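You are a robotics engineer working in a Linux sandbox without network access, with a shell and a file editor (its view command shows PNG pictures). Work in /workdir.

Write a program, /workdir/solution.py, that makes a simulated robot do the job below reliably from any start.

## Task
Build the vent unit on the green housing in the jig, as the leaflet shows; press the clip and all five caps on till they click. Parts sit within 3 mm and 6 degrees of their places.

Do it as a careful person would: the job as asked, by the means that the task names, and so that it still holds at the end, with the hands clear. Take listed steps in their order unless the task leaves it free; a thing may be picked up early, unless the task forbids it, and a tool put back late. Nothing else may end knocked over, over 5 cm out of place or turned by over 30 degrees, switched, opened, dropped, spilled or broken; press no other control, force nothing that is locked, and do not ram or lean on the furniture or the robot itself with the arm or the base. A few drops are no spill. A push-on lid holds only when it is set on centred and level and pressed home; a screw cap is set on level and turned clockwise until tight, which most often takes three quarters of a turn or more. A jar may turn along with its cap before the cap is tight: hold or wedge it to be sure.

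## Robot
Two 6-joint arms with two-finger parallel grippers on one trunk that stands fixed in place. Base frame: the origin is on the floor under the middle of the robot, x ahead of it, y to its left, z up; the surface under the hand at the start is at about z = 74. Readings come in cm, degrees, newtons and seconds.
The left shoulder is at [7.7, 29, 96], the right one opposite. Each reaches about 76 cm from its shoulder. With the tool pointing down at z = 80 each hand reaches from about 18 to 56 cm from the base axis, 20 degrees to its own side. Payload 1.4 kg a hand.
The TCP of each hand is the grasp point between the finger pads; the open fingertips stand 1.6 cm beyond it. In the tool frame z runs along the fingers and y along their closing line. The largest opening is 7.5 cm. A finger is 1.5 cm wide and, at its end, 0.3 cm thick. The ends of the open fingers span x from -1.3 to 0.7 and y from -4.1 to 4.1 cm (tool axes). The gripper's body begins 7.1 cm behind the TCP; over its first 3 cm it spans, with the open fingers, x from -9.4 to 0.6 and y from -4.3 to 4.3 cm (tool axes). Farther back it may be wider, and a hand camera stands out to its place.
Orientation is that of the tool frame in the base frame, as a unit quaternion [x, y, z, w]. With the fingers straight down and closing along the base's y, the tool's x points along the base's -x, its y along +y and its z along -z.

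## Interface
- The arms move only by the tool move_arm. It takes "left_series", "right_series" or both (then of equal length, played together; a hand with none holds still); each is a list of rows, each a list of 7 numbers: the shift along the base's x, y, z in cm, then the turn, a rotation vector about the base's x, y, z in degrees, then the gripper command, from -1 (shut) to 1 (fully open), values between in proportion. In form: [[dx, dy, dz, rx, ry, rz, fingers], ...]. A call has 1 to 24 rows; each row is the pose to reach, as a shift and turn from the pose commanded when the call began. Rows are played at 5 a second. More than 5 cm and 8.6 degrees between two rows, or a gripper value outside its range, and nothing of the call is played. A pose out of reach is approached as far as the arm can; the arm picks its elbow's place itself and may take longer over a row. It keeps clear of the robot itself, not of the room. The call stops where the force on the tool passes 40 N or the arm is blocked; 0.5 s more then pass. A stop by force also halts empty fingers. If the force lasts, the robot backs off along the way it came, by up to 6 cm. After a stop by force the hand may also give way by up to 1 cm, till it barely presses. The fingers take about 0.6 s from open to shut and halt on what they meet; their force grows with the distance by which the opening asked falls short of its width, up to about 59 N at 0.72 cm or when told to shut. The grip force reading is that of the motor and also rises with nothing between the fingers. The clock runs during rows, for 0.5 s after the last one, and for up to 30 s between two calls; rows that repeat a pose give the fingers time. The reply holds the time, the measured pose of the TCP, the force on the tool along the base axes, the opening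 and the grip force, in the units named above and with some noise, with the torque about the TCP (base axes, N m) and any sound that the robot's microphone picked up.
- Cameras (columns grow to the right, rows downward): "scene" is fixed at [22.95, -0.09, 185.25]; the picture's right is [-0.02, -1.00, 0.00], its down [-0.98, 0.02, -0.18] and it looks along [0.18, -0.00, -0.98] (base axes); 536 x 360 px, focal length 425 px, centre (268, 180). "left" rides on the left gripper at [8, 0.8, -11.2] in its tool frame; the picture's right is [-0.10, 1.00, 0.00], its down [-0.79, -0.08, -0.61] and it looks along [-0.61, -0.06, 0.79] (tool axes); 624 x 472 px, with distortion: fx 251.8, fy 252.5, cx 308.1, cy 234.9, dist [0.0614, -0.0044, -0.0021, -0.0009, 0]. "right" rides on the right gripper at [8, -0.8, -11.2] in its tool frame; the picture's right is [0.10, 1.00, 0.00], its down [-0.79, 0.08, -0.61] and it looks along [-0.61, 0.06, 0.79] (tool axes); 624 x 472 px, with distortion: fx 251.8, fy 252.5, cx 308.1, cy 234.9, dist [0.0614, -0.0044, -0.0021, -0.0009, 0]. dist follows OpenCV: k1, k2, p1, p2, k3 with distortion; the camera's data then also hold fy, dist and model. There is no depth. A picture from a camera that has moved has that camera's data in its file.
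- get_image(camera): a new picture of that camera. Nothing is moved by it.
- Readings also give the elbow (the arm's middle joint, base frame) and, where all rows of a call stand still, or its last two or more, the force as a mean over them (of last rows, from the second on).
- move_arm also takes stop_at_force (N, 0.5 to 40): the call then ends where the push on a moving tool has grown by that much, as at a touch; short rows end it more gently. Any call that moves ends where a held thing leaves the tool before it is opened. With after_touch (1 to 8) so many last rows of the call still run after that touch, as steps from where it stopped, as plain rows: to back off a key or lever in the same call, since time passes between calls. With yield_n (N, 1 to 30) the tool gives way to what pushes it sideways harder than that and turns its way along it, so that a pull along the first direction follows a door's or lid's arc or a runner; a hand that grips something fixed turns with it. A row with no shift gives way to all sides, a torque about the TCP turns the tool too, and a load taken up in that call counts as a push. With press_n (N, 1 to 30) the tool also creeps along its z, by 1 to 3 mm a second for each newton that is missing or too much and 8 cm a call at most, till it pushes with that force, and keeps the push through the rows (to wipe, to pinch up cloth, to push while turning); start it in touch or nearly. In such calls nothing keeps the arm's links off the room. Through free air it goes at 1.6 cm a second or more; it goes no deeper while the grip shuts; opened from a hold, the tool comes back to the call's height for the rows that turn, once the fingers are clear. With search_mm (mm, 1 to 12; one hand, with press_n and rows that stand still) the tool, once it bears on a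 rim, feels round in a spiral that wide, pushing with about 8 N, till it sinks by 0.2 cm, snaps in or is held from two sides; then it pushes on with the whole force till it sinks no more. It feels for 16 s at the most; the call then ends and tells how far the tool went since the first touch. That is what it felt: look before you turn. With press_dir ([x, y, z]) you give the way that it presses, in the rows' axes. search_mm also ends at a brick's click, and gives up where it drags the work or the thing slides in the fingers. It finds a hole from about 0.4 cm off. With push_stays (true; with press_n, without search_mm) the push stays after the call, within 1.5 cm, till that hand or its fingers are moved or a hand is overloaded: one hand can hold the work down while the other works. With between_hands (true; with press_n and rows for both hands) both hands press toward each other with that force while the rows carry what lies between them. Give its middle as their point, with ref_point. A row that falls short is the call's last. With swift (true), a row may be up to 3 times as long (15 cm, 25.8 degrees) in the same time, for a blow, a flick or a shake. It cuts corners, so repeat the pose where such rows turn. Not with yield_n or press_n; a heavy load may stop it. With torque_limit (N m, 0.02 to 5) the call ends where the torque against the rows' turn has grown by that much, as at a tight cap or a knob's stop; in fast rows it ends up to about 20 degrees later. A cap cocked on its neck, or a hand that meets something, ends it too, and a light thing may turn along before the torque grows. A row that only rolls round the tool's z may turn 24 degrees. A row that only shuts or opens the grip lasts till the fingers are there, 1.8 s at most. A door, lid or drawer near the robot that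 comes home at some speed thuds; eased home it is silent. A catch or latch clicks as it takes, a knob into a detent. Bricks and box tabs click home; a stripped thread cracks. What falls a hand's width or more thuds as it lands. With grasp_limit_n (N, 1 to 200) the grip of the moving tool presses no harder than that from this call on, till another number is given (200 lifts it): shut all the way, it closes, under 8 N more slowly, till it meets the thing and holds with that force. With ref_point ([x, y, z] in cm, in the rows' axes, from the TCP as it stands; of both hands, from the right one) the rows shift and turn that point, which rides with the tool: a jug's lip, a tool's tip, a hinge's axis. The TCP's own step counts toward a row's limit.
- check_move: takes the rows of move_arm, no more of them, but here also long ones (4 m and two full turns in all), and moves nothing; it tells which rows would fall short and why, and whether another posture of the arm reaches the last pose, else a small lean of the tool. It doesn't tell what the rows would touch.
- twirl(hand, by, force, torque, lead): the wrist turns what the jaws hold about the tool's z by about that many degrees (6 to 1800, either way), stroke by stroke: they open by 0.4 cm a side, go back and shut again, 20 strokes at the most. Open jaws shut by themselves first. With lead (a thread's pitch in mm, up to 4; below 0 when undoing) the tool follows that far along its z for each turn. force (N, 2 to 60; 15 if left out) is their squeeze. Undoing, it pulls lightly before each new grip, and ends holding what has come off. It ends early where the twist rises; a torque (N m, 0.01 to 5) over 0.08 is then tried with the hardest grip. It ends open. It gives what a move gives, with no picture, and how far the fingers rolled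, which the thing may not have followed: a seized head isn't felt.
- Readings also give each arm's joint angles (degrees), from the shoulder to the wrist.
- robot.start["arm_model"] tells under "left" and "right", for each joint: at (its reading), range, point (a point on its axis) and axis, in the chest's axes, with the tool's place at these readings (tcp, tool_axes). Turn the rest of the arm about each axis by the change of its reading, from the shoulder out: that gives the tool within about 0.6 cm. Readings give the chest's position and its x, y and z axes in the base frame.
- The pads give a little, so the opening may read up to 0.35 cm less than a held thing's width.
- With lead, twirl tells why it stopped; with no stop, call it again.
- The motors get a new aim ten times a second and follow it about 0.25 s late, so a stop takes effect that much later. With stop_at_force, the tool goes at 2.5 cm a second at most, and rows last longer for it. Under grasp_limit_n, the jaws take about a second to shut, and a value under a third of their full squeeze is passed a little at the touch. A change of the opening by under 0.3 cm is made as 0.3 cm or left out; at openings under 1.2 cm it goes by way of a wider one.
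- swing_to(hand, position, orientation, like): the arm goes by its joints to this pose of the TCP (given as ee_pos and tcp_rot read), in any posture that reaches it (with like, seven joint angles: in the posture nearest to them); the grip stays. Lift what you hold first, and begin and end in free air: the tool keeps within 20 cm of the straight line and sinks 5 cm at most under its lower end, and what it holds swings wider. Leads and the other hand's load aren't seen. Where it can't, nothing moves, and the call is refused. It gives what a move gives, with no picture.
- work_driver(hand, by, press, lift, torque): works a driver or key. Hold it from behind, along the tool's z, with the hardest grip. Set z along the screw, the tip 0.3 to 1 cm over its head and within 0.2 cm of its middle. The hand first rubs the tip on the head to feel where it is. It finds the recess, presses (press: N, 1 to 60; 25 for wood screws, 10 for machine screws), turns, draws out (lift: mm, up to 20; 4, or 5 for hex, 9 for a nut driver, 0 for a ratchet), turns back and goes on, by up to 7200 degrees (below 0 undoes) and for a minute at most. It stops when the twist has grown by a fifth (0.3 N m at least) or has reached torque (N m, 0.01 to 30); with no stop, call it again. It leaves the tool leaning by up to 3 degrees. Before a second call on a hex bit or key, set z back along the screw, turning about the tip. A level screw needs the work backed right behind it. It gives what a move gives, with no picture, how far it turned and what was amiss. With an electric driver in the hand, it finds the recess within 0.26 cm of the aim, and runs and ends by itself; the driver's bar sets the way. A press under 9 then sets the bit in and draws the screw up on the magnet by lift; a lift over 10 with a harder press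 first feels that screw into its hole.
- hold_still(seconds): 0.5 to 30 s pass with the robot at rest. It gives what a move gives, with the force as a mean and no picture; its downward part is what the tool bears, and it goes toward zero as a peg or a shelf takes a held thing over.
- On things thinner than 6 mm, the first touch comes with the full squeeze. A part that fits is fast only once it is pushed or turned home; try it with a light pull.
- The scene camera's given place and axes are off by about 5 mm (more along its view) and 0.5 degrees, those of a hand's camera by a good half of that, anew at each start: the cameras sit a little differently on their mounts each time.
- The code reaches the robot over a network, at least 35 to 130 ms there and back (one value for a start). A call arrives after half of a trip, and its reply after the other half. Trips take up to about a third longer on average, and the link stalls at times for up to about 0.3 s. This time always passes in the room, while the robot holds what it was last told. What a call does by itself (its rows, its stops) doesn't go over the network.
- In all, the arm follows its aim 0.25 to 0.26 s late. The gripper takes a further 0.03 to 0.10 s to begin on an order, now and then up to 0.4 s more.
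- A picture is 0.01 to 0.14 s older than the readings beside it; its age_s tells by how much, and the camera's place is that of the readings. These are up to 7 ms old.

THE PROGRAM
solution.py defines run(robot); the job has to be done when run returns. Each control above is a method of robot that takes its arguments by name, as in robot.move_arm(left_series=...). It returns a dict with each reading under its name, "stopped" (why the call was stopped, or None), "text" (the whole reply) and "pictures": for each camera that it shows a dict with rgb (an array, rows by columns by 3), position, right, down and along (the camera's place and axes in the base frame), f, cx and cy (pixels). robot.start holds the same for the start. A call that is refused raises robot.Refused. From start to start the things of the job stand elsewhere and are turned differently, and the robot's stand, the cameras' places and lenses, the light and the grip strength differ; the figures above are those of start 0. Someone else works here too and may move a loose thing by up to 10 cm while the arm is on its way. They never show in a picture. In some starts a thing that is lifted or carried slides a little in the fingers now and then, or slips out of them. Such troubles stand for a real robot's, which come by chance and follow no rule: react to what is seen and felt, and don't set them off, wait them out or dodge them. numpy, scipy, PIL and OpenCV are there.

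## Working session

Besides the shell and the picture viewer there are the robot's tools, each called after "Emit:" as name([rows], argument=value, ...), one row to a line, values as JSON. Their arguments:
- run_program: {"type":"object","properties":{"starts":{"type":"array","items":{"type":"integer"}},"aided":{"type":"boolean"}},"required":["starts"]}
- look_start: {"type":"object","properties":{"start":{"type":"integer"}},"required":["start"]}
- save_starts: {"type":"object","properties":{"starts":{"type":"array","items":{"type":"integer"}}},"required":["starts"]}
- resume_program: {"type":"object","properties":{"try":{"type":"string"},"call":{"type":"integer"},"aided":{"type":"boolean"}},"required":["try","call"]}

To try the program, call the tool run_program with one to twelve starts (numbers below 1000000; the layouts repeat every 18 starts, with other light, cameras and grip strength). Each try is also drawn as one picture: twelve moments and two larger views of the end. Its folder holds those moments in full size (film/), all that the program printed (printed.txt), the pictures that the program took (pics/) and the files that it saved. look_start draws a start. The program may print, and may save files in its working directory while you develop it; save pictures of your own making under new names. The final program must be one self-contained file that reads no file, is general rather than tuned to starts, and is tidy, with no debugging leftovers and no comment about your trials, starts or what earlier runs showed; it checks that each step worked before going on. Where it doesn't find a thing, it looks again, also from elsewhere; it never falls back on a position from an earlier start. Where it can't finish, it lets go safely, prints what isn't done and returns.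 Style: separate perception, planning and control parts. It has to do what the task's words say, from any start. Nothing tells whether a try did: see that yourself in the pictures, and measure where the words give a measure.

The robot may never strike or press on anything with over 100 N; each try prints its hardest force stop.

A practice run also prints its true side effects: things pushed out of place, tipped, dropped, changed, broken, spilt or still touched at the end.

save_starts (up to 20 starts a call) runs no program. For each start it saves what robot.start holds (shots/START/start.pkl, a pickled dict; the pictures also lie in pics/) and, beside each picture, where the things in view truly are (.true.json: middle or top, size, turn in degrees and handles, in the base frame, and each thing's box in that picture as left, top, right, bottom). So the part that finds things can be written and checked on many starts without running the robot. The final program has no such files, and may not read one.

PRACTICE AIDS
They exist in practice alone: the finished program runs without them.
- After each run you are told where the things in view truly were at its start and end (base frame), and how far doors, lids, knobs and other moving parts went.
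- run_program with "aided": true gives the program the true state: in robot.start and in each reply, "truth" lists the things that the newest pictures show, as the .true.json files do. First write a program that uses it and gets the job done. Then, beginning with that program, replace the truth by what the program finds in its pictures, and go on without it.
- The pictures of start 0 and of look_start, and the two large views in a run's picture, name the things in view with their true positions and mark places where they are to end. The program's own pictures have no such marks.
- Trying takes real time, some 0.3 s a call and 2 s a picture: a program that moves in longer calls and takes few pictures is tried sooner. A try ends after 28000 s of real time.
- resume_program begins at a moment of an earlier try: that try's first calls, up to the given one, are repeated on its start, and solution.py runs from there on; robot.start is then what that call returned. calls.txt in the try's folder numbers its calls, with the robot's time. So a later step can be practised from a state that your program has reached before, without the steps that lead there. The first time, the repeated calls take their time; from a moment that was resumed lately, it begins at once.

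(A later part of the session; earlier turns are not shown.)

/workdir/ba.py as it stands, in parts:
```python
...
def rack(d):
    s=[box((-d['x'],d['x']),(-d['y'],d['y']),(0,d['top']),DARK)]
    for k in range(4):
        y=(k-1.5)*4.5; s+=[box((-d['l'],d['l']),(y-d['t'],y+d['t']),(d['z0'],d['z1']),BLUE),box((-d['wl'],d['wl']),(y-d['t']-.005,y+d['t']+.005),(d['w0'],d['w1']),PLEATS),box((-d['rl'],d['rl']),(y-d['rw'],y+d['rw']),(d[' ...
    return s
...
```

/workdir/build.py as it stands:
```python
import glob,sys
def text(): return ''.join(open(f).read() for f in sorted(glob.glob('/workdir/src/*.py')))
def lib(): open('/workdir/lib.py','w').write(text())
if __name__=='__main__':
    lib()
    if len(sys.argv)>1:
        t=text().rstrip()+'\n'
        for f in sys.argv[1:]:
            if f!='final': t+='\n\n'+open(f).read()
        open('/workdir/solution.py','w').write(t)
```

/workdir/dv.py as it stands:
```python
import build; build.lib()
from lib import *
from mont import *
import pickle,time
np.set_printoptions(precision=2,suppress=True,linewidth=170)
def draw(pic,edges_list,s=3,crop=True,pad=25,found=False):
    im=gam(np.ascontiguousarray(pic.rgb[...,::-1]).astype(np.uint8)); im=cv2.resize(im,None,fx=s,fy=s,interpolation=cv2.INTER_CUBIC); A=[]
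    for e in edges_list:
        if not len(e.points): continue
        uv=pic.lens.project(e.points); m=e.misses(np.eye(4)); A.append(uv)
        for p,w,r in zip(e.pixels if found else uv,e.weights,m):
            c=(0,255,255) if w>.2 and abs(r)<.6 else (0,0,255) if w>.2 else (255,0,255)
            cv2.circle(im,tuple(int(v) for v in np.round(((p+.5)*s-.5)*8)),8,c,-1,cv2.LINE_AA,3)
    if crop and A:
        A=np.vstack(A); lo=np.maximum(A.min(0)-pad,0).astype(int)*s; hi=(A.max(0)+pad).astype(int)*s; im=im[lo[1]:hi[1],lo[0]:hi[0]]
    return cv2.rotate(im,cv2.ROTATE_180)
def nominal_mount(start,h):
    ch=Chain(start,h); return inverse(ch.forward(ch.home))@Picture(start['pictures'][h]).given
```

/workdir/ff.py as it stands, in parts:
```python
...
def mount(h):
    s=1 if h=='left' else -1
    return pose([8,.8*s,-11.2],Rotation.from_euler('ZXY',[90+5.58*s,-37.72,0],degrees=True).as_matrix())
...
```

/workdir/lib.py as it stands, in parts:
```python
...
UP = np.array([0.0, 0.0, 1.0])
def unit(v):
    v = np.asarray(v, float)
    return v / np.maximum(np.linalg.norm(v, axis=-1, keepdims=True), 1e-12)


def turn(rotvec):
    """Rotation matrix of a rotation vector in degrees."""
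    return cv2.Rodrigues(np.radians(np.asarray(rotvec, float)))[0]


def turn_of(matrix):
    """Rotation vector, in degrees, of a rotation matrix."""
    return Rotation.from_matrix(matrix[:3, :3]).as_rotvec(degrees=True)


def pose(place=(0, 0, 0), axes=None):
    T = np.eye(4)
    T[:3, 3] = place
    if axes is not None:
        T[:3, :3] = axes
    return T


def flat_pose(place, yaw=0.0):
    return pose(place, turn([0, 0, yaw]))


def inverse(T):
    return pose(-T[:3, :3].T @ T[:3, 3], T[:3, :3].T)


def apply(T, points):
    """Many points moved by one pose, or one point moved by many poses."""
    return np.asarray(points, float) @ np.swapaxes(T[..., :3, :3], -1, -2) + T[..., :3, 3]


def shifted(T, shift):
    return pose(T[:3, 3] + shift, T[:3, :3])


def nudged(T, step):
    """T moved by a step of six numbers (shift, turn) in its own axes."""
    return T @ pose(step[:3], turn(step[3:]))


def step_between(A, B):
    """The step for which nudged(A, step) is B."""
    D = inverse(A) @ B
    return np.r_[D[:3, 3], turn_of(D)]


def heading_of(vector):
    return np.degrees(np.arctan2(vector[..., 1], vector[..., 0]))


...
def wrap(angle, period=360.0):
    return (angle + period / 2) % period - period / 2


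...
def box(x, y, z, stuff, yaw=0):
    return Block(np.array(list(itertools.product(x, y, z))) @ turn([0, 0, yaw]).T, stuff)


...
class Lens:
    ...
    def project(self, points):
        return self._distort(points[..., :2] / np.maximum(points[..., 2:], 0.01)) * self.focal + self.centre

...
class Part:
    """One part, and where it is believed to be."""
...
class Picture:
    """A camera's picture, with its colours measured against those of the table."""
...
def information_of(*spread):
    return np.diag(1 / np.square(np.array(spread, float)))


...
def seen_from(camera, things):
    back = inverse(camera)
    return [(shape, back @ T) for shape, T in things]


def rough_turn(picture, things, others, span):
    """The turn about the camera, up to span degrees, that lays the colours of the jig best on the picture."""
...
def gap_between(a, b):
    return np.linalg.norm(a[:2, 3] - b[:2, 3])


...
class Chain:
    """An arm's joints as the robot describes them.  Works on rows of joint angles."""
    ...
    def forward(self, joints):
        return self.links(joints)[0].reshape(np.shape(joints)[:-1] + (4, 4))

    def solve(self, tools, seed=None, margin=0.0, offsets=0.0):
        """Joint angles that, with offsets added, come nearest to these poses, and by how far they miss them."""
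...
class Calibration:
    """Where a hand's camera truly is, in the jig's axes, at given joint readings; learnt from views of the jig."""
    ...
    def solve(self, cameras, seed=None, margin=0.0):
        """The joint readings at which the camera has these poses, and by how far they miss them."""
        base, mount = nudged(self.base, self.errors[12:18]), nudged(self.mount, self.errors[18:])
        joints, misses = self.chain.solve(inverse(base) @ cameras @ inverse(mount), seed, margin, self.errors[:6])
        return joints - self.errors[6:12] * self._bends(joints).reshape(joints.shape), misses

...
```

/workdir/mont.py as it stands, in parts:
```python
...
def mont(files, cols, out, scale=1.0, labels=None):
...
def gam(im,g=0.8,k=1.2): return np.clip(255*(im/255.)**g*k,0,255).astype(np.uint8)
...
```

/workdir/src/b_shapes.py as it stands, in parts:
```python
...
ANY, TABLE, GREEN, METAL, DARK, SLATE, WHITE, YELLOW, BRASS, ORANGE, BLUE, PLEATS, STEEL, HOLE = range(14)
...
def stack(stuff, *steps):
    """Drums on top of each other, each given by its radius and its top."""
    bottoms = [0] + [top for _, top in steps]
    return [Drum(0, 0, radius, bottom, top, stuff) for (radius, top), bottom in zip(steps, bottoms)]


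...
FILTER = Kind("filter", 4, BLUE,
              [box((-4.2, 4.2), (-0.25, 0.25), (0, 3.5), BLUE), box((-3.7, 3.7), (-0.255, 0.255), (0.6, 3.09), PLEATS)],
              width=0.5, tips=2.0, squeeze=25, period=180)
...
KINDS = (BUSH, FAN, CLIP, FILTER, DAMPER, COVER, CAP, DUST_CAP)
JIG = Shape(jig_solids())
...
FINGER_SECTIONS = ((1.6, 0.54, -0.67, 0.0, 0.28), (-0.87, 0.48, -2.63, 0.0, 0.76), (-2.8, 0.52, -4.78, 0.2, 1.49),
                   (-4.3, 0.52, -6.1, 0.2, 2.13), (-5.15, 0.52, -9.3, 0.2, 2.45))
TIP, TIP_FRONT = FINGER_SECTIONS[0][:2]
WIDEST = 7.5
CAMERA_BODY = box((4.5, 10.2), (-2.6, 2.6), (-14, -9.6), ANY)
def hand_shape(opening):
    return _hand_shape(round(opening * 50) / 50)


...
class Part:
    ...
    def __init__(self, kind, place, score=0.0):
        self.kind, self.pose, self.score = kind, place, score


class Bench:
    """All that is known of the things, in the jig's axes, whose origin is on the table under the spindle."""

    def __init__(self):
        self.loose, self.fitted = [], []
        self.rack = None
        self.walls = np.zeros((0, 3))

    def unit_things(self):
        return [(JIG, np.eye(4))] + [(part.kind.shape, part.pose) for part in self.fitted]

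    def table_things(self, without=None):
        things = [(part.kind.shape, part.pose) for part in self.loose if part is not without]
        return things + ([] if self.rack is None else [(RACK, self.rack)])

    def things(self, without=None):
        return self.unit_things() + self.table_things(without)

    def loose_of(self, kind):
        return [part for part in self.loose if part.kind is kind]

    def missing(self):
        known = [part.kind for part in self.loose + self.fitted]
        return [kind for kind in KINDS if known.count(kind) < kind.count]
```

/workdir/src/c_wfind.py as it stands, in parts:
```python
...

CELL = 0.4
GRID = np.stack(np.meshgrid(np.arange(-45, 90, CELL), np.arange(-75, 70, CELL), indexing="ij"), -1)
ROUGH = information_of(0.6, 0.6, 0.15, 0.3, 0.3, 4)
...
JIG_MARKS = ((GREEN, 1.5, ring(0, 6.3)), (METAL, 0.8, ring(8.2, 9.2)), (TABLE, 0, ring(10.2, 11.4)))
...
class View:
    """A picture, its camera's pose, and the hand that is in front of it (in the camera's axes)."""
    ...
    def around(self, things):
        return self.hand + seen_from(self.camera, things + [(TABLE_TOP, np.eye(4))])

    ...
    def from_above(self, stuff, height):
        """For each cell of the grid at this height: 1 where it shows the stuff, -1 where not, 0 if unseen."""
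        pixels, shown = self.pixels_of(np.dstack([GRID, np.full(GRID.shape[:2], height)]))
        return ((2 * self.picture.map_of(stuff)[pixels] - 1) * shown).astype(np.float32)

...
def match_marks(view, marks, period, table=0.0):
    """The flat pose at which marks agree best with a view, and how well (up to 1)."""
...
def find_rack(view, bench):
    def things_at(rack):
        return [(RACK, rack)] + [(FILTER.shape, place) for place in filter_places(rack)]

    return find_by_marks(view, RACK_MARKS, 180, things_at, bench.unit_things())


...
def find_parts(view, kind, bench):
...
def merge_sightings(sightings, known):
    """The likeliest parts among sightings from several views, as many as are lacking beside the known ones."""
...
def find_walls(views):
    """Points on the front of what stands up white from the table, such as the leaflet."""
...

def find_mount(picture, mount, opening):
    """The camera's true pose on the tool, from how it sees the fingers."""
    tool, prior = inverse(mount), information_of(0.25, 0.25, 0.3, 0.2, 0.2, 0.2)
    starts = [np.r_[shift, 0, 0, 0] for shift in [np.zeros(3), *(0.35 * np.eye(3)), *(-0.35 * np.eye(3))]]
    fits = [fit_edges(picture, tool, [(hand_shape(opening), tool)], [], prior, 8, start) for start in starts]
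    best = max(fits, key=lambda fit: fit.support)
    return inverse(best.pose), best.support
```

```bash
cd /workdir; cat > src/e_plan.py <<'E'
# ======================================================================================
# Planning: grasps, views and ways
# ======================================================================================

LEANS = (-14, 0, 7, 14, 21, 28, 34, 40)
HOVER = 4.0
TRAVEL = 8.0
MARGIN = 2.5

Transfer = namedtuple("Transfer", "cost arm grasp place")


def hand_axes(yaw, lean):
    """The tool's axes when it points down, leant by so much toward a heading."""
    return turn([0, 0, yaw]) @ turn([0, -lean, 0]) @ np.diag([-1.0, 1.0, -1.0])


def grasp_of(kind, yaw, lean, along=0.0):
    """The tool's pose in the axes of the part that it holds."""
    axes = hand_axes(0, lean)
    pad = axes @ [0.4 * np.sin(np.radians(lean)) - 0.05, 0, TIP]
    lowest = min(axes[2] @ [x, 0, TIP] for x in FINGER_SECTIONS[0][1:3])
    return flat_pose([0, 0, 0], yaw) @ pose([along - pad[0], 0, kind.tips - lowest], axes)


@lru_cache(maxsize=None)
def grasps_of(kind):
    """A row of grasps, all round the part, for each way of holding it; and what speaks against each row."""
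    yaws, alongs = ((0, 180), (0, -1.5, -3)) if kind is FILTER else (range(0, 360, 10), (0,))
    ways = list(itertools.product(LEANS, alongs))
    grasps = np.array([[grasp_of(kind, yaw, lean, along) for yaw in yaws] for lean, along in ways])
    return grasps, np.array([(lean / 18) ** 2 + (along / 3) ** 2 for lean, along in ways])


@lru_cache(maxsize=None)
def hand_bounds(opening):
    """The planes that bound each piece of a hand, with room round its body and its camera, and all its corners."""
    blocks = hand_shape(opening).blocks + [CAMERA_BODY]
    planes = np.array([np.resize(b.planes, (8, 4)) - [0, 0, 0, 0.8 * (b.stuff == ANY)] for b in blocks], np.float32)
    return planes, np.vstack([b.corners for b in blocks])


class Obstacles:
    """Points on the things that a hand must not meet."""

    def __init__(self, bench, without=None):
        points = np.vstack([apply(T, shape.rows[:, :3]) for shape, T in bench.things(without)])
        points = points[np.unique((points / 0.35).round(), axis=0, return_index=True)[1]]
        points = points[points[:, 2] > 0.1]
        self.points = np.vstack([points, bench.walls]).astype(np.float32)
        self.room = np.r_[np.zeros(len(points)), np.full(len(bench.walls), 2.0)]

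    def clearance(self, tool, opening):
        """How far a hand stays from all things, and its camera from the table."""
        planes, _ = hand_bounds(opening)
        points = apply(inverse(tool), self.points).astype(np.float32)
        near = np.all((points > [-14, -11, -24]) & (points < [14, 11, 5]), axis=1)
        gaps = (planes[..., :3] @ points[near].T + planes[..., 3:]).max(1) - self.room[near]
        return min(gaps.min(initial=3.0), apply(tool, CAMERA_BODY.corners)[:, 2].min() - 1.2)


def effort(arm, tools, obstacles, opening):
    """How awkward each of these poses is for an arm; infinite where it can't have them."""
    flat = tools.reshape(-1, 4, 4)
    costs = np.full(len(flat), np.inf)
    outward = heading_of(flat[:, :3, 3] - arm.foot())
    twist = wrap(heading_of(-flat[:, :3, 0]) - outward)
    tried = np.flatnonzero(np.abs(twist) < 112)
    joints, misses = arm.solve(np.array([flat[tried], flat[tried] + pose(3 * UP) - np.eye(4)]), margin=MARGIN)
    slack = arm.chain.slack(joints).min(0)
    for k, miss, room in zip(tried, misses.max(0), slack):
        gap = obstacles.clearance(flat[k], opening) if miss < 0.05 else 0
        if gap > 0.1:
            costs[k] = 6 / room + 0.5 / min(gap, 1.5) + (twist[k] / 70) ** 2
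    return costs.reshape(tools.shape[:-2])


def open_for(kind):
    """How wide the fingers are when they come to a part, and when they leave it."""
    return kind.width + 2.0, kind.width + 0.9


def pick_efforts(arm, kind, place, obstacles):
    return effort(arm, place @ grasps_of(kind)[0], obstacles, open_for(kind)[0])


def put_efforts(arm, kind, place, obstacles):
    return effort(arm, place @ grasps_of(kind)[0], obstacles, open_for(kind)[1])


def best_transfer(arm, kind, picks, puts, target):
    """The best grasp for taking a part and setting it on a target, turned in any way that looks the same."""
    grasps, drawbacks = grasps_of(kind)
    count = grasps.shape[1]
    steps = range(0, count, max(count * kind.period // 360, 1))
    costs = np.array([picks + np.roll(puts, -step, 1) for step in steps]) + drawbacks[:, None]
    step, way, yaw = np.unravel_index(costs.argmin(), costs.shape)
    return Transfer(costs.min(), arm, grasps[way, yaw], target @ flat_pose([0, 0, 0], steps[step] * 360 / count))


def free_spots(bench, part):
    """Places on the table, near the jig, where a part can be set down to be taken anew."""
    obstacles = Obstacles(bench, part).points
    spots = np.array([(x, y, 0) for x in range(-18, 7, 3) for y in range(-24, 25, 3)], float)
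    room = np.linalg.norm(spots[:, None, :2] - obstacles[:, :2], axis=2).min(1) - part.kind.radius
    return [pose(spot) for spot in spots[room > 2.8] if bench.is_table(spot, part.kind.radius + 1.5)]


def plan_transfer(arms, bench, part, targets):
    """The next move of a part: to one of the targets, or else to a spot from where that is easier.

    Returns the transfer, or None, and the target's index, which is None for a spot.
    """
    kind, obstacles = part.kind, Obstacles(bench, part)
    picks = {arm: pick_efforts(arm, kind, part.pose, obstacles) for arm in arms}
    puts = {(arm, k): put_efforts(arm, kind, target, obstacles) for arm in arms for k, target in enumerate(targets)}

    def to_target(picks):
        options = [(best_transfer(arm, kind, picks[arm], puts[arm, k], targets[k]), k) for arm, k in puts]
        return min(options, key=lambda option: option[0].cost)

    best, index = to_target(picks)
    limit = best.cost - 1.5
    if best.cost > 7 and kind is not FILTER:
        spots = sorted(free_spots(bench, part), key=lambda spot: sum(gap_between(spot, pose(a.foot())) ** 2 for a in arms))
        for spot in spots[:18:3]:
            there = {arm: pick_efforts(arm, kind, spot, obstacles) for arm in arms}
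            first = min((best_transfer(arm, kind, picks[arm], there[arm], spot) for arm in arms), key=lambda t: t.cost)
            cost = 0.3 * first.cost + to_target(there)[0].cost
            if cost < limit:
                best, index, limit = first, None, cost
    return (best if np.isfinite(best.cost) else None), index


def plan_view(arm, obstacles, point, distance, lean, twist=0.0):
    """Joint angles at which a hand's camera has a point in plain view under its fingers; None if there are none."""
    outward = heading_of(point - arm.foot())
    sight = unit([-0.3, 0, 1])
    options = itertools.product((0, 8, -8, 16, -16, 24, 32), (0, 4, 8), (twist, twist / 2, 0))
    for more_lean, farther, yaw in sorted(options, key=lambda o: abs(o[0]) + o[1] + abs(o[2] - twist)):
        axes = hand_axes(outward + yaw, lean + more_lean)
        tool = pose(point - axes @ ((distance + farther) * sight + arm.mount[:3, 3]), axes)
        joints, miss = arm.solve(tool, margin=2 * MARGIN)
        if miss < 0.05 and lowest_point(tool, arm.opening) > TRAVEL and obstacles.clearance(tool, WIDEST) > 1.5:
            return joints
    return None


def lowest_point(tool, opening, load=None):
    """The height of the lowest point of a hand and of the part that it holds, whose pose is in the tool's axes."""
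    points = hand_bounds(round(opening, 1))[1]
    if load is not None:
        points = np.vstack([points, apply(load.pose, load.kind.shape.rows[::3, :3])])
    return apply(tool, points)[:, 2].min()


def straight_way(arm, start, tool):
    """Joint angles along a straight line from where these joint angles hold the tool to another pose."""
    begin = arm.tool_at(start)
    step = step_between(begin, tool)
    count = int(np.linalg.norm(step[:3]) + np.linalg.norm(step[3:]) / 3) + 1
    return arm.solve(np.array([nudged(begin, step * k / count) for k in range(1, count + 1)]), start, 0.6)[0]


def plan_way(arm, obstacles, goal, load=None):
    """Joint angles that lead up, across over everything, and down to the goal's joint angles."""
    ways = []
    for higher, back in ((0, 0), (2, 0), (2, 6), (6, 12), (12, 12)):
        ends = []
        for joints in (arm.joints, goal):
            tool = arm.tool_at(joints)
            rise = max(TRAVEL + higher - lowest_point(tool, arm.opening, load), 0)
            ends.append(np.vstack([joints, straight_way(arm, joints, shifted(tool, rise * UP))]))
        across = np.linspace(ends[0][-1], ends[1][-1], 13)[1:-1]
        tools = np.array([arm.tool_at(joints) for joints in across])
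        for tool, share in zip(tools, np.sin(np.linspace(0, np.pi, 13)[1:-1])):
            tool[:3, 3] += back * share * unit((arm.foot() - tool[:3, 3]) * [1, 1, 0])
            tool[2, 3] += max(TRAVEL + higher - lowest_point(tool, arm.opening, load), 0)
        across = np.array([arm.solve(tool, seed, MARGIN)[0] for tool, seed in zip(tools, across)])
        gap = min(obstacles.clearance(arm.tool_at(joints), round(arm.opening, 1)) for joints in across)
        ways.append((gap, np.vstack([ends[0], across, ends[1][::-1]])))
        if gap > 0.5:
            break
    return max(ways, key=lambda way: way[0])[1]


def timed(chain, way, pace):
    """Rows of joint angles along a way, evenly spaced, that set off and arrive gently."""
    tools = chain.forward(way)
    turns = Rotation.from_matrix(tools[1:, :3, :3] @ tools[:-1, :3, :3].transpose(0, 2, 1)).magnitude()
    lengths = np.max([np.abs(np.diff(way, axis=0)[:, :3]).max(1) / 4.5, np.abs(np.diff(way, axis=0)).max(1) / 7,
                      np.linalg.norm(np.diff(tools[:, :3, 3], axis=0), axis=1) / 3.8, np.degrees(turns) / 7], 0)
    marks = np.r_[0, np.cumsum(lengths + 1e-6)] / pace
    for count in itertools.count(1):
        speeds = np.minimum(1, np.minimum(np.arange(count) + 1, count - np.arange(count)) / 3)
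        if speeds.sum() >= marks[-1]:
            break
    at = np.cumsum(speeds) / speeds.sum() * marks[-1]
    return np.stack([np.interp(at, marks, angles) for angles in way.T], 1)


E
python3 - <<'E'
import re
s=open('/workdir/src/b_shapes.py').read()
print(s[s.index('class Bench'):][:300])
E
```

```text
class Bench:
    """All that is known of the things, in the jig's axes, whose origin is on the table under the spindle."""

    def __init__(self):
        self.loose, self.fitted = [], []
        self.rack = None
        self.walls = np.zeros((0, 3))

    def unit_things(self):
        return [(JIG
```

```bash
cd /workdir; cat > src/f_control.py <<'E'
# ======================================================================================
# Control
# ======================================================================================


class Trouble(Exception):
    """A step has not worked."""


class Arm:
    """One arm with its gripper and camera.  Its poses are in the jig's axes and are those of the true fingers."""

    LAG = np.array([0.15, 0.35, 0.25, 0.25, 0.22, 0.25])
    MOST_ROWS = 24

    def __init__(self, robot, side):
        self.robot, self.side = robot, side
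        self.chain = Chain(robot.start, side)
        self.joints = self.chain.home
        self._read(robot.start)
        self.aim, self.grip, self.load = self.joints, 1.0, None
        self.first_picture = Picture(robot.start["pictures"][side])
        given = inverse(self.chain.forward(self.joints)) @ self.first_picture.given
        self.mount = find_mount(self.first_picture, given, self.opening)[0]
        self.calibration, self.correction = None, np.eye(4)

    def _read(self, reply):
        tool = pose(reply[self.side + "_ee_pos"], Rotation.from_quat(reply[self.side + "_tcp_rot"]).as_matrix())
        self.joints = self.chain.solve(tool, np.array(reply[self.side + "_joint angles"])[self.chain.used])[0]
        self.opening = max(reply[self.side + "_gripper_width"], 0.0)

    def foot(self):
        return apply(self.calibration.base, self.chain.points[0])

    def camera_at(self, joints):
        return self.correction @ self.calibration.camera(joints)

    def tool_at(self, joints):
        return self.camera_at(joints) @ inverse(self.mount)

    def tool(self):
        return self.tool_at(self.joints)

    def solve(self, tools, seed=None, margin=0.0):
        return self.calibration.solve(inverse(self.correction) @ tools @ self.mount, seed, margin)

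    def hand(self):
        """The hand and its load, in the camera's axes."""
        opening = self.opening if self.load is None else self.load.kind.width
        things = [(hand_shape(opening), np.eye(4))] + ([] if self.load is None else [self.load.thing()])
        return seen_from(self.mount, things)

    def look(self):
        picture = Picture(self.robot.get_image(camera=self.side)["pictures"][self.side])
        return View(picture, self.camera_at(self.joints), self.hand())

    def learn(self, camera, information):
        """Takes in where the camera has been seen to be."""
        self.calibration.learn(self.joints, camera, information)
        self.correction = camera @ inverse(self.calibration.camera(self.joints))

    def play(self, rows, **options):
        """Plays rows of joint angles in one call."""
        begin = self.chain.forward(self.aim)
        series = [[float(v) for v in (*(tool - begin)[:3, 3], *turn_of(tool @ inverse(begin)), self.grip)]
                  for tool in self.chain.forward(np.array(rows))]
        reply = self.robot.move_arm(**{self.side + "_series": series}, **options)
        self._read(reply)
        cut_short = reply["stopped"] or "out of reach" in reply["text"] or "press_n" in options
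        self.aim = self.joints if cut_short else rows[-1]
        return reply

    def follow(self, way, pace=1.0, **options):
        """Moves along a way of joint angles, aiming a little beyond its end to make up for friction."""
        rows = timed(self.chain, np.vstack([self.aim, way]), pace)
        heading = np.clip((rows[-1] - np.vstack([self.joints, rows])[-min(4, len(rows) + 1)]) / 0.3, -1, 1)
        rows = np.vstack([rows[:-1], [rows[-1] + self.LAG * heading] * 2, rows[-1:]])
        for part in np.array_split(rows, -(-len(rows) // self.MOST_ROWS)):
            reply = self.play(part, **options)
            if reply["stopped"]:
                break
        return reply

    def travel(self, obstacles, goal):
        """Goes up, across and down to these joint angles."""
        reply = self.follow(plan_way(self, obstacles, goal, self.load))
        self.correction = np.eye(4)
        if reply["stopped"]:
            raise Trouble("the %s arm was stopped on its way: %s" % (self.side, reply["stopped"]))

    def move_to(self, tool, pace=0.35, **options):
        return self.follow(straight_way(self, self.aim, tool), pace, **options)

    def settle(self, tool, tolerance, tries=6):
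        """Brings the fingertips to a pose by small pushes, for the joints stick and slip."""
        wanted = self.solve(tool, self.joints)[0]
        for _ in range(tries):
            miss = apply(self.tool(), TIP * UP) - apply(tool, TIP * UP)
            if np.linalg.norm(miss * [1, 1, 0.4]) < tolerance:
                return True
            error = wanted - self.joints
            push = wanted + self.LAG * np.clip(error / 0.15, -1, 1)
            self.play([push, push, wanted])
        return False

    def set_opening(self, opening, **options):
        self.grip = float(np.clip(2 * opening / WIDEST - 1, -1, 1))
        return self.play([self.aim] * 3, **options)


E
python3 - <<'E'
s=open('/workdir/src/b_shapes.py').read()
s=s.replace('''        self.kind, self.pose, self.score = kind, place, score
''','''        self.kind, self.pose, self.score = kind, place, score

    def thing(self):
        return self.kind.shape, self.pose
''')
s=s.replace('''[(part.kind.shape, part.pose) for part in self.fitted]''','''[part.thing() for part in self.fitted]''')
s=s.replace('''[(part.kind.shape, part.pose) for part in self.loose if part is not without]''','''[part.thing() for part in self.loose if part is not without]''')
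s=s.replace('''        self.walls = np.zeros((0, 3))
''','''        self.walls, self.off_table = np.zeros((0, 3)), np.zeros((0, 2))

    def is_table(self, point, radius):
        return np.linalg.norm(self.off_table - point[:2], axis=1).min(initial=np.inf) > radius
''')
open('/workdir/src/b_shapes.py','w').write(s)
s=open('/workdir/src/c_wfind.py').read()
s=s.replace('''def find_mount(''','''def find_off_table(views):
    """Points, at the table's height, that aren't known to be on it."""
    table = (sum(view.from_above(TABLE, 0) > 0.3 for view in views) > 0).astype(np.uint8)
    return GRID[::2, ::2][cv2.morphologyEx(table, cv2.MORPH_CLOSE, np.ones((15, 15), np.uint8))[::2, ::2] == 0]


def guess_jig(scene, hand_views):
    """The jig's pose in the base frame, roughly, from views whose cameras are given in that frame."""
    place, score = match_marks(scene, JIG_MARKS, 90, TABLE_HEIGHT)
    others = [match_marks(view, JIG_MARKS, 90, TABLE_HEIGHT) for view in hand_views]
    return max([(place, 2 * score if score > 0.42 else 0)] + others, key=lambda found: found[1])[0]


def find_camera(view, bench, doubt):
    """Where a view's camera truly is, from the edges of the jig; doubt is how many degrees it may be off."""
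    things = seen_from(view.camera, bench.unit_things())
    start = rough_turn(view.picture, things, view.hand, doubt) if doubt > 2 else np.zeros(6)
    spread = min(doubt, 4)
    prior = information_of(*[0.15 + spread / 3] * 3, *[spread] * 3)
    fit = fit_edges(view.picture, np.eye(4), things, view.around(bench.table_things()), prior, 5 + 2 * spread, start)
    return fit._replace(pose=view.camera @ inverse(fit.pose))


def find_mount(''')
s=s.replace('''CELL = 0.4
''','''TABLE_HEIGHT = 74.0
CELL = 0.4
''')
open('/workdir/src/c_wfind.py','w').write(s)
E
cat > src/g_job.py <<'E'
# ======================================================================================
# The job
# ======================================================================================

# Views of the jig for calibration: distance, lean and twist.
JIG_VIEWS = ((36, 10, 0), (28, 25, 30), (24, 0, -30), (21, 20, 0))
# Points that an arm looks at to find the parts: ahead of its foot, and toward the other arm.
TABLE_VIEWS = ((56, 18), (54, -8), (30, -10), (27, 20))


class Job:
    """Finds the things, and fits the parts one after the other."""

    def __init__(self, robot):
        self.robot, self.bench = robot, Bench()
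        self.arms = [Arm(robot, side) for side in ("left", "right")]
        scene = Picture(robot.start["pictures"]["scene"])
        jig = guess_jig(View(scene, scene.given, []),
                        [View(arm.first_picture, arm.first_picture.given, arm.hand()) for arm in self.arms])
        for arm in self.arms:
            arm.calibration = Calibration(arm.chain, inverse(jig), arm.mount)
        self.active = None

    # ---- Getting about

    def beside(self, arm, ahead, inward, height=0.0):
        """A point given from an arm's foot: ahead, and toward the other arm."""
        foot = arm.chain.points[0]
        point = apply(arm.calibration.base, [foot[0] + ahead, foot[1] - np.sign(foot[1]) * inward, foot[2]])
        return np.r_[point[:2], height]

    def park(self, arm):
        place = self.beside(arm, 22, -6, 24)
        tool = pose(place, hand_axes(heading_of(place - arm.foot()), 0))
        arm.travel(Obstacles(self.bench), arm.solve(tool, margin=MARGIN)[0])

    def send(self, arm, joints, without=None):
        """Takes an arm somewhere, once the other is out of its way."""
        for other in self.arms:
            if other is not arm and self.active is not arm:
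                self.park(other)
        self.active = arm
        arm.travel(Obstacles(self.bench, without), joints)

    def view_of(self, arm, point, distance, lean, twist=0.0):
        joints = plan_view(arm, Obstacles(self.bench), point, distance, lean, twist)
        if joints is None:
            return None
        self.send(arm, joints)
        return arm.look()

    # ---- Finding the things

    def anchor(self, arm, view, doubt):
        """Corrects a view's camera, and the arm's calibration, by the jig in it.  Tells whether that worked."""
        fit = find_camera(view, self.bench, doubt)
        if fit.support < 0.5 or len(fit.edges.points) < 60:
            return False
        view.camera = fit.pose
        arm.learn(fit.pose, fit.information)
        return True

    def calibrate(self, arm):
        views = []
        for distance, lean, twist in JIG_VIEWS * 2:
            view = self.view_of(arm, 2 * UP, distance, lean, twist)
            if view is None:
                continue
            if self.anchor(arm, view, 5 if views else 10):
                views.append(view)
            elif not views:
                place, score = match_marks(view, JIG_MARKS, 90)
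                if score > 0.35:
                    arm.calibration.base = inverse(place) @ arm.calibration.base
            if len(views) == len(JIG_VIEWS):
                return views
        raise Trouble("the %s hand's camera can't make out the jig" % arm.side)

    def take_stock(self, views):
        """Adds to the bench what these views show of the things that are lacking."""
        bench = self.bench
        if bench.rack is None:
            found = [rack for rack in (find_rack(view, bench) for view in views) if rack]
            bench.rack = max(found, key=lambda rack: rack[1])[0] if found else None
        sightings = [part for kind in bench.missing() for view in views for part in find_parts(view, kind, bench)]
        bench.loose += merge_sightings(sightings, bench.loose + bench.fitted)

    def survey(self):
        views = []
        for arm in self.arms:
            views += self.calibrate(arm)
            for ahead, inward in TABLE_VIEWS:
                views.append(self.view_of(arm, self.beside(arm, ahead, inward), 38, 25 if ahead > 40 else 0))
        views = [view for view in views if view is not None]
        self.bench.walls, self.bench.off_table = find_walls(views), find_off_table(views)
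        self.take_stock(views)
E
cat > devlog.py <<'E'
import pickle, time
np.set_printoptions(precision=2, suppress=True, linewidth=170)
DEV = dict(views=[], moves=[], fits=[], notes=[], n=0, calls=0)
def note(*a):
    t=' '.join(('%.2f'%x if isinstance(x,float) else str(x)) for x in a); DEV['notes'].append('[c%d p%d] '%(DEV['calls'],DEV['n'])+t)
_look = Arm.look
def look(self):
    v = _look(self); DEV['n'] += 1; DEV['calls'] += 1; v.picture.n = DEV['n']
    DEV['views'].append(dict(n=DEV['n'], side=self.side, png=cv2.imencode('.png', v.picture.rgb.astype(np.uint8))[1], lens=v.picture.lens.__dict__, given=v.picture.given,
        camera=v.camera, joints=self.joints, opening=self.opening, mount=self.mount, load=self.load and (self.load.kind.name, self.load.pose), call=DEV['calls'], bench=bench_state()))
    DEV['views'][-1]['view'] = v
    return v
Arm.look = look
def bench_state():
    b = DEV['job'].bench
    return dict(loose=[(p.kind.name,p.pose) for p in b.loose], fitted=[(p.kind.name,p.pose) for p in b.fitted], rack=b.rack)
_play = Arm.play
def play(self, rows, **o):
    before = self.joints, self.aim; r = _play(self, rows, **o); DEV['calls'] += 1
    DEV['moves'].append(dict(call=DEV['calls'], side=self.side, rows=np.array(rows), before=before, joints=self.joints, options=o, grip=self.grip, tool=self.tool(), reply={k:v for k,v in r.items() if k!='pictures'}))
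    extra = [l for l in r['text'].split('\n') if not l.startswith(('t:','left_','right_','chest','left joints','right joints'))]
    if r['stopped'] or extra: note('reply', r['stopped'], extra)
    return r
Arm.play = play
_fit = fit_edges
def fit_edges(picture, pivot, things, others, prior, reach, start=np.zeros(6)):
    f = _fit(picture, pivot, things, others, prior, reach, start); e = f.edges
    if hasattr(picture,'n'):
        name = 'jig' if things[0][0] is JIG else ([k.name for k in KINDS if k.shape is things[0][0]]+['other'])[0]
        DEV['fits'].append(dict(n=picture.n, name=name, support=f.support, step=step_between(pivot,f.pose), uv=picture.lens.project(e.points).astype(np.float32), w=e.weights.astype(np.float32), miss=e.misses(np.eye(4)).astype(np.float32) if len(e.points) else [], pose=f.pose))
    return f
_init = Job.__init__
def init(self, robot):
    DEV['job'] = self; _init(self, robot)
Job.__init__ = init
def dump(robot):
    job = DEV.pop('job')
    for v in DEV['views']: v['anchored'] = v.pop('view').camera
    DEV['start'] = {k:v for k,v in robot.start.items() if k!='pictures'}
    DEV['cal'] = {a.side:(a.calibration.base,a.calibration.errors,a.mount) for a in job.arms}
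    DEV['walls'] = job.bench.walls; DEV['off'] = job.bench.off_table; DEV['job']=job; DEV['bench']=bench_state(); DEV.pop('job')
    pickle.dump(DEV, open('log.pkl','wb')); open('notes.txt','w').write('\n'.join(DEV['notes'])+'\n')
E
cat > x_survey.py <<'E'
def run(robot):
    t=time.process_time()
    job=Job(robot)
    try:
        job.survey()
        print('cpu',time.process_time()-t,'missing',[k.name for k in job.bench.missing()],'rack',job.bench.rack is not None and job.bench.rack[:2,3])
    except Exception:
        import traceback; traceback.print_exc()
    dump(robot)
E
python3 build.py devlog.py x_survey.py && python3 -c "import ast;ast.parse(open('solution.py').read())"
```

```text
(no output)
```

Emit:
run_program(starts=[0,6], aided=true)

```text
start 0: the program ran to its end; ended at 58 s after 34 calls; force stops 0; side effects: none; picture: runs/009_start0/film.png
truly, at the start (base frame, cm): brass bush middle [35.5, 9.0, 75.2], turned 87.0 degrees; fan wheel middle [65.0, -15.2, 75.1], turned 89.0 degrees; pleated filter middle [60.8, 38.0, 76.9], turned 0.0 degrees; rubber damper middle [52.8, -20.4, 74.6], turned -59.0 degrees; pleated filter middle [60.8, 33.5, 76.9], turned 0.0 degrees; rubber damper middle [43.9, -9.7, 74.6], turned -68.0 degrees; pleated filter middle [60.8, 29.0, 76.9], turned 0.0 degrees; rubber damper middle [38.4, -28.3, 74.6], turned -94.0 degrees; pleated filter middle [60.8, 24.5, 76.9], turned 0.0 degrees; rubber damper middle [33.5, -29.6, 74.6], turned 98.0 degrees; slotted vent cover middle [42.5, 35.9, 75.0], turned -126.0 degrees; spindle clip middle [65.6, 4.6, 74.5], turned 120.0 degrees; corner cap middle [36.4, 3.7, 74.7], turned 148.0 degrees; corner cap middle [48.3, -46.4, 74.7], turned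 6.0 degrees; corner cap middle [47.6, -21.4, 74.7], turned -20.0 degrees; corner cap middle [48.6, -12.1, 74.7], turned 91.0 degrees
truly, at the end (base frame, cm): brass bush middle [35.5, 9.0, 75.2], turned 87.0 degrees; fan wheel middle [65.0, -15.2, 75.1], turned 89.0 degrees; pleated filter middle [60.8, 38.0, 76.9], turned 0.0 degrees; rubber damper middle [52.8, -20.4, 74.6], turned -59.0 degrees; pleated filter middle [60.8, 33.5, 76.9], turned 0.0 degrees; rubber damper middle [43.9, -9.7, 74.6], turned -68.0 degrees; pleated filter middle [60.8, 29.0, 76.9], turned 0.0 degrees; rubber damper middle [38.4, -28.3, 74.6], turned -94.0 degrees; pleated filter middle [60.8, 24.5, 76.9], turned 0.0 degrees; rubber damper middle [33.5, -29.6, 74.6], turned 98.0 degrees; slotted vent cover middle [42.5, 35.9, 75.0], turned -126.0 degrees; spindle clip middle [65.6, 4.6, 74.5], turned 120.0 degrees; corner cap middle [36.4, 3.7, 74.7], turned 148.0 degrees; corner cap middle [48.3, -46.4, 74.7], turned 6.0 degrees; corner cap middle [47.6, -21.4, 74.7], turned -20.0 degrees; corner cap middle [48.6, -12.1, 74.7], turned 91.0 degrees
cpu 27.217806859000003 missing [] rack [ 8.52 26.79]

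start 6: the program ran to its end; ended at 62 s after 34 calls; force stops 0; side effects: none; picture: runs/009_start6/film.png
truly, at the start (base frame, cm): brass bush middle [51.8, -3.0, 75.2], turned 168.0 degrees; fan wheel middle [32.7, -4.7, 75.1], turned -99.0 degrees; pleated filter middle [50.8, 48.0, 76.9], turned 0.0 degrees; rubber damper middle [45.5, -15.9, 74.6], turned -94.0 degrees; pleated filter middle [50.8, 43.5, 76.9], turned 0.0 degrees; rubber damper middle [26.2, 14.0, 74.6], turned -30.0 degrees; pleated filter middle [50.8, 39.0, 76.9], turned 0.0 degrees; rubber damper middle [36.1, -15.4, 74.6], turned -156.0 degrees; pleated filter middle [50.8, 34.5, 76.9], turned 0.0 degrees; rubber damper middle [28.3, -12.8, 74.6], turned 58.0 degrees; slotted vent cover middle [34.6, 36.7, 75.0], turned 130.0 degrees; spindle clip middle [31.6, -27.1, 74.5], turned -108.0 degrees; corner cap middle [30.4, 2.8, 74.7], turned -167.0 degrees; corner cap middle [53.0, 2.1, 74.7], turned -157.0 degrees; corner cap middle [40.4, -16.5, 74.7], turned 80.0 degrees; corner cap middle [43.3, -31.5, 74.7], turned 57.0 degrees
truly, at the end (base frame, cm): brass bush middle [51.8, -3.0, 75.2], turned 168.0 degrees; fan wheel middle [32.7, -4.7, 75.1], turned -99.0 degrees; pleated filter middle [50.8, 48.0, 76.9], turned 0.0 degrees; rubber damper middle [45.5, -15.9, 74.6], turned -94.0 degrees; pleated filter middle [50.8, 43.5, 76.9], turned 0.0 degrees; rubber damper middle [26.2, 14.0, 74.6], turned -30.0 degrees; pleated filter middle [50.8, 39.0, 76.9], turned 0.0 degrees; rubber damper middle [36.1, -15.4, 74.6], turned -156.0 degrees; pleated filter middle [50.8, 34.5, 76.9], turned 0.0 degrees; rubber damper middle [28.3, -12.8, 74.6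], turned 58.0 degrees; slotted vent cover middle [34.6, 36.7, 75.0], turned 130.0 degrees; spindle clip middle [31.6, -27.1, 74.5], turned -108.0 degrees; corner cap middle [30.4, 2.8, 74.7], turned -167.0 degrees; corner cap middle [53.0, 2.1, 74.7], turned -157.0 degrees; corner cap middle [40.4, -16.5, 74.7], turned 80.0 degrees; corner cap middle [43.3, -31.5, 74.7], turned 57.0 degrees
cpu 26.147017563 missing [] rack [ 8.38 26.22]
```

```bash
cd /workdir; cat > rv.py <<'E'
"""review helpers: python3 rv.py RUN first last [crop]"""
from dv import *
import json,sys,glob
HOUS={**{s:(51.8,5.3) for s in(0,3,5,11,16)},**{s:(41.8,15.3) for s in(1,2,6,9,14)},4:(56.8,.3),**{s:(51.8,10.3) for s in(7,8,10)},12:(51.8,.3),13:(51.8,.3),15:(46.8,15.3),17:(51.8,15.3)}
KN={k.name:k for k in KINDS}
def load(run):
    run=sorted(glob.glob(f'/workdir/runs/{run}*'))[0]; return pickle.load(open(run+'/log.pkl','rb'))
def pic_of(v):
    rgb=cv2.imdecode(v['png'],1); l=v['lens']; G=v['given']
    return Picture(dict(rgb=rgb,f=l['focal'][0],fy=l['focal'][1],cx=l['centre'][0]+.5,cy=l['centre'][1]+.5,dist=[l[k] for k in('k1','k2','p1','p2','k3')],position=G[:3,3],right=G[:3,0],down=G[:3,1],along=G[:3,2]))
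def view_of(v,anchored=True):
    op=v['opening'] if not v['load'] else KN[v['load'][0]].width
    th=[(hand_shape(op),np.eye(4))]+([(KN[v['load'][0]].shape,v['load'][1])] if v['load'] else [])
    return View(pic_of(v),v['anchored'] if anchored else v['camera'],seen_from(v['mount'],th))
def bench_of(b,D=None):
    B=Bench(); B.loose=[Part(KN[n],T) for n,T in b['loose']]; B.fitted=[Part(KN[n],T) for n,T in b['fitted']]; B.rack=b['rack']
    if D: B.walls=D['walls']; B.off_table=D['off']
    return B
def overlay(D,n,box=None,s=1,dots=True):
    v=D['views'][n-1]; im=gam(cv2.imdecode(v['png'],1)[...,::-1].copy()); im=cv2.resize(im,None,fx=s,fy=s,interpolation=cv2.INTER_CUBIC)
    for f in D['fits'] if dots else []:
        if f['n']==n and (f['support']>.3 or f['name']=='jig'):
            for p,w,r in zip(f['uv'],f['w'],f['miss']):
                c=(0,255,255) if w>.2 and abs(r)<.7 else (0,0,255) if w>.2 else (255,0,255)
                cv2.circle(im,tuple(int(x) for x in np.round(((p+.5)*s-.5)*8)),6 if s<2 else 8,c,-1,cv2.LINE_AA,3)
    im=cv2.rotate(im,cv2.ROTATE_180)
    return im if box is None else im[box[1]*s:box[3]*s,box[0]*s:box[2]*s]
def sheet(D,ns,box=None,s=1,cols=4,scale=1,dots=True):
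    mont([overlay(D,n,box,s,dots) for n in ns],cols,'/workdir/v/m.png',scale,['p%d c%d %s'%(n,D['views'][n-1]['call'],D['views'][n-1]['side'][0]) for n in ns])
def truth(s):
    T=json.load(open(f'/workdir/shots/{s%18}/pics/000_scene.true.json'))['things']
    for h in('left','right'):
        for t in json.load(open(f'/workdir/shots/{s%18}/pics/000_{h}.true.json'))['things']:
            if not any(t['centre']==u['centre'] for u in T): T.append(t)
    return [(t['name'],np.array(t['centre'][:2])-HOUS[s%18]) for t in T]
if __name__=='__main__':
    D=load(sys.argv[1]); ns=[int(x) for x in sys.argv[2].split(',')] if ',' in sys.argv[2] else list(range(int(sys.argv[2]),min(int(sys.argv[3]),len(D['views']))+1))
    m=sys.argv[-1]
    if m=='c': sheet(D,ns,(190,170,430,370),2,3 if len(ns)<=9 else 4,1 if len(ns)<=9 else .8)
    elif m=='p': sheet(D,ns,(190,170,430,370),2,3 if len(ns)<=9 else 4,1 if len(ns)<=9 else .8,False)
    else: sheet(D,ns,None,1,4 if len(ns)>6 else 3 if len(ns)>4 else 2,.62 if len(ns)>6 else .8 if len(ns)>4 else 1)
E
python3 - <<'E'
from rv import *
for run,s in(('009_start0',0),('009_start6',6)):
    D=load(run); T=truth(s)
    for f in D['fits']:
        if f['name']=='jig': print(f['n'],'%.2f'%f['support'],len(f['uv']),f['step'])
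    for n,P in D['bench']['loose']:
        d=min(T,key=lambda t:np.linalg.norm(t[1]-P[:2,3])); print(n,P[:2,3],d[0],P[:2,3]-d[1])
    print(len(D['walls']),D['notes'])
E
python3 rv.py 009_start0 1 16
```

```text
1 0.78 836 [ 2.76  1.18  1.33  6.09 -1.59  0.5 ]
2 0.96 1077 [-0.11  0.12  0.08 -0.05 -0.07  0.04]
3 0.92 948 [ 0.3   0.28  0.27 -0.34 -0.23 -0.09]
4 0.90 877 [-0.1  -0.11 -0.02 -0.15 -0.05 -0.04]
9 0.84 972 [ 0.12  0.63  1.4  -1.54 -3.29  3.01]
10 0.95 1045 [ 0.08  0.26  0.1   0.29 -0.    0.28]
11 0.96 962 [ 0.11  0.04 -0.16 -0.17  0.14  0.06]
12 0.81 938 [ 0.05  0.05 -0.01  0.2  -0.28 -0.04]
spindle clip [13.95 -0.78] spindle clip [ 0.15 -0.08]
cover [-10.25  31.04] slotted vent cover [-0.95  0.44]
dust cap [-14.93 -19.7 ] rubber damper [-7.03 -4.7 ]
rubber damper [  1.05 -25.89] rubber damper [ 0.05 -0.19]
rubber damper [ -7.88 -15.  ] rubber damper [ 0.02 -0.  ]
corner cap [ -3.14 -17.62] corner cap [ 0.06 -0.22]
brass bush [-16.87   3.69] brass bush [-0.57 -0.01]
corner cap [ -4.11 -27.11] corner cap [ 0.09 -0.41]
filter [ 8.51 29.04] pleated filter [-0.49  0.84]
filter [ 8.51 33.54] pleated filter [-0.49  0.84]
corner cap [-15.49  -1.46] corner cap [-0.09  0.14]
rubber damper [-18.53 -35.44] rubber damper [-0.23 -0.54]
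filter [ 8.52 24.54] pleated filter [-0.48  0.84]
rubber damper [-13.6  -34.14] rubber damper [-0.2  -0.54]
filter [ 8.53 20.04] pleated filter [-0.47  0.84]
corner cap [ -3.51 -52.28] corner cap [-0.01 -0.58]
fan wheel [50.84 -2.3 ] spindle clip [37.04 -1.6 ]
2723 []
1 0.83 996 [-0.6  -0.09  0.1  -0.15  1.    0.19]
2 0.93 1154 [ 0.06  0.11 -0.02 -0.21 -0.13 -0.49]
3 0.94 891 [-0.03 -0.07 -0.07 -0.28 -0.11  0.15]
4 0.89 927 [ 0.02  0.06  0.05 -0.01 -0.02 -0.02]
9 0.83 959 [-0.37 -0.12 -0.4   0.66  0.59  2.24]
10 0.92 1164 [ 0.19  0.11  0.2   0.08 -0.09  0.15]
11 0.96 995 [ 0.33  0.24 -0.1   0.01  0.2   0.01]
12 0.91 947 [-0.01 -0.08 -0.03 -0.    0.01  0.12]
filter [ 8.37 23.97] pleated filter [-0.63  0.27]
filter [ 8.4  28.47] pleated filter [-0.6   0.27]
cover [-7.79 21.65] slotted vent cover [-0.59  0.25]
filter [ 8.35 19.47] pleated filter [-0.65  0.27]
filter [ 8.42 32.97] pleated filter [-0.58  0.27]
corner cap [ 11.31 -13.24] corner cap [ 0.11 -0.04]
dust cap [ 15.66 -29.78] rubber damper [11.96  1.42]
brass bush [  9.64 -19.11] brass bush [-0.36 -0.81]
spindle clip [-10.48 -42.52] spindle clip [-0.28 -0.12]
rubber damper [-13.91 -28.19] rubber damper [-0.41 -0.09]
corner cap [-11.51 -12.62] corner cap [-0.11 -0.12]
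rubber damper [  3.34 -31.19] rubber damper [-0.36  0.01]
rubber damper [-15.76  -1.47] rubber damper [-0.16 -0.17]
rubber damper [ -6.05 -30.75] rubber damper [-0.35 -0.05]
corner cap [ -1.72 -31.78] corner cap [-0.32  0.02]
fan wheel [19.38 21.79] pleated filter [10.38 -1.91]
corner cap [  0.41 -47.89] corner cap [-1.09 -1.09]
2328 []
```

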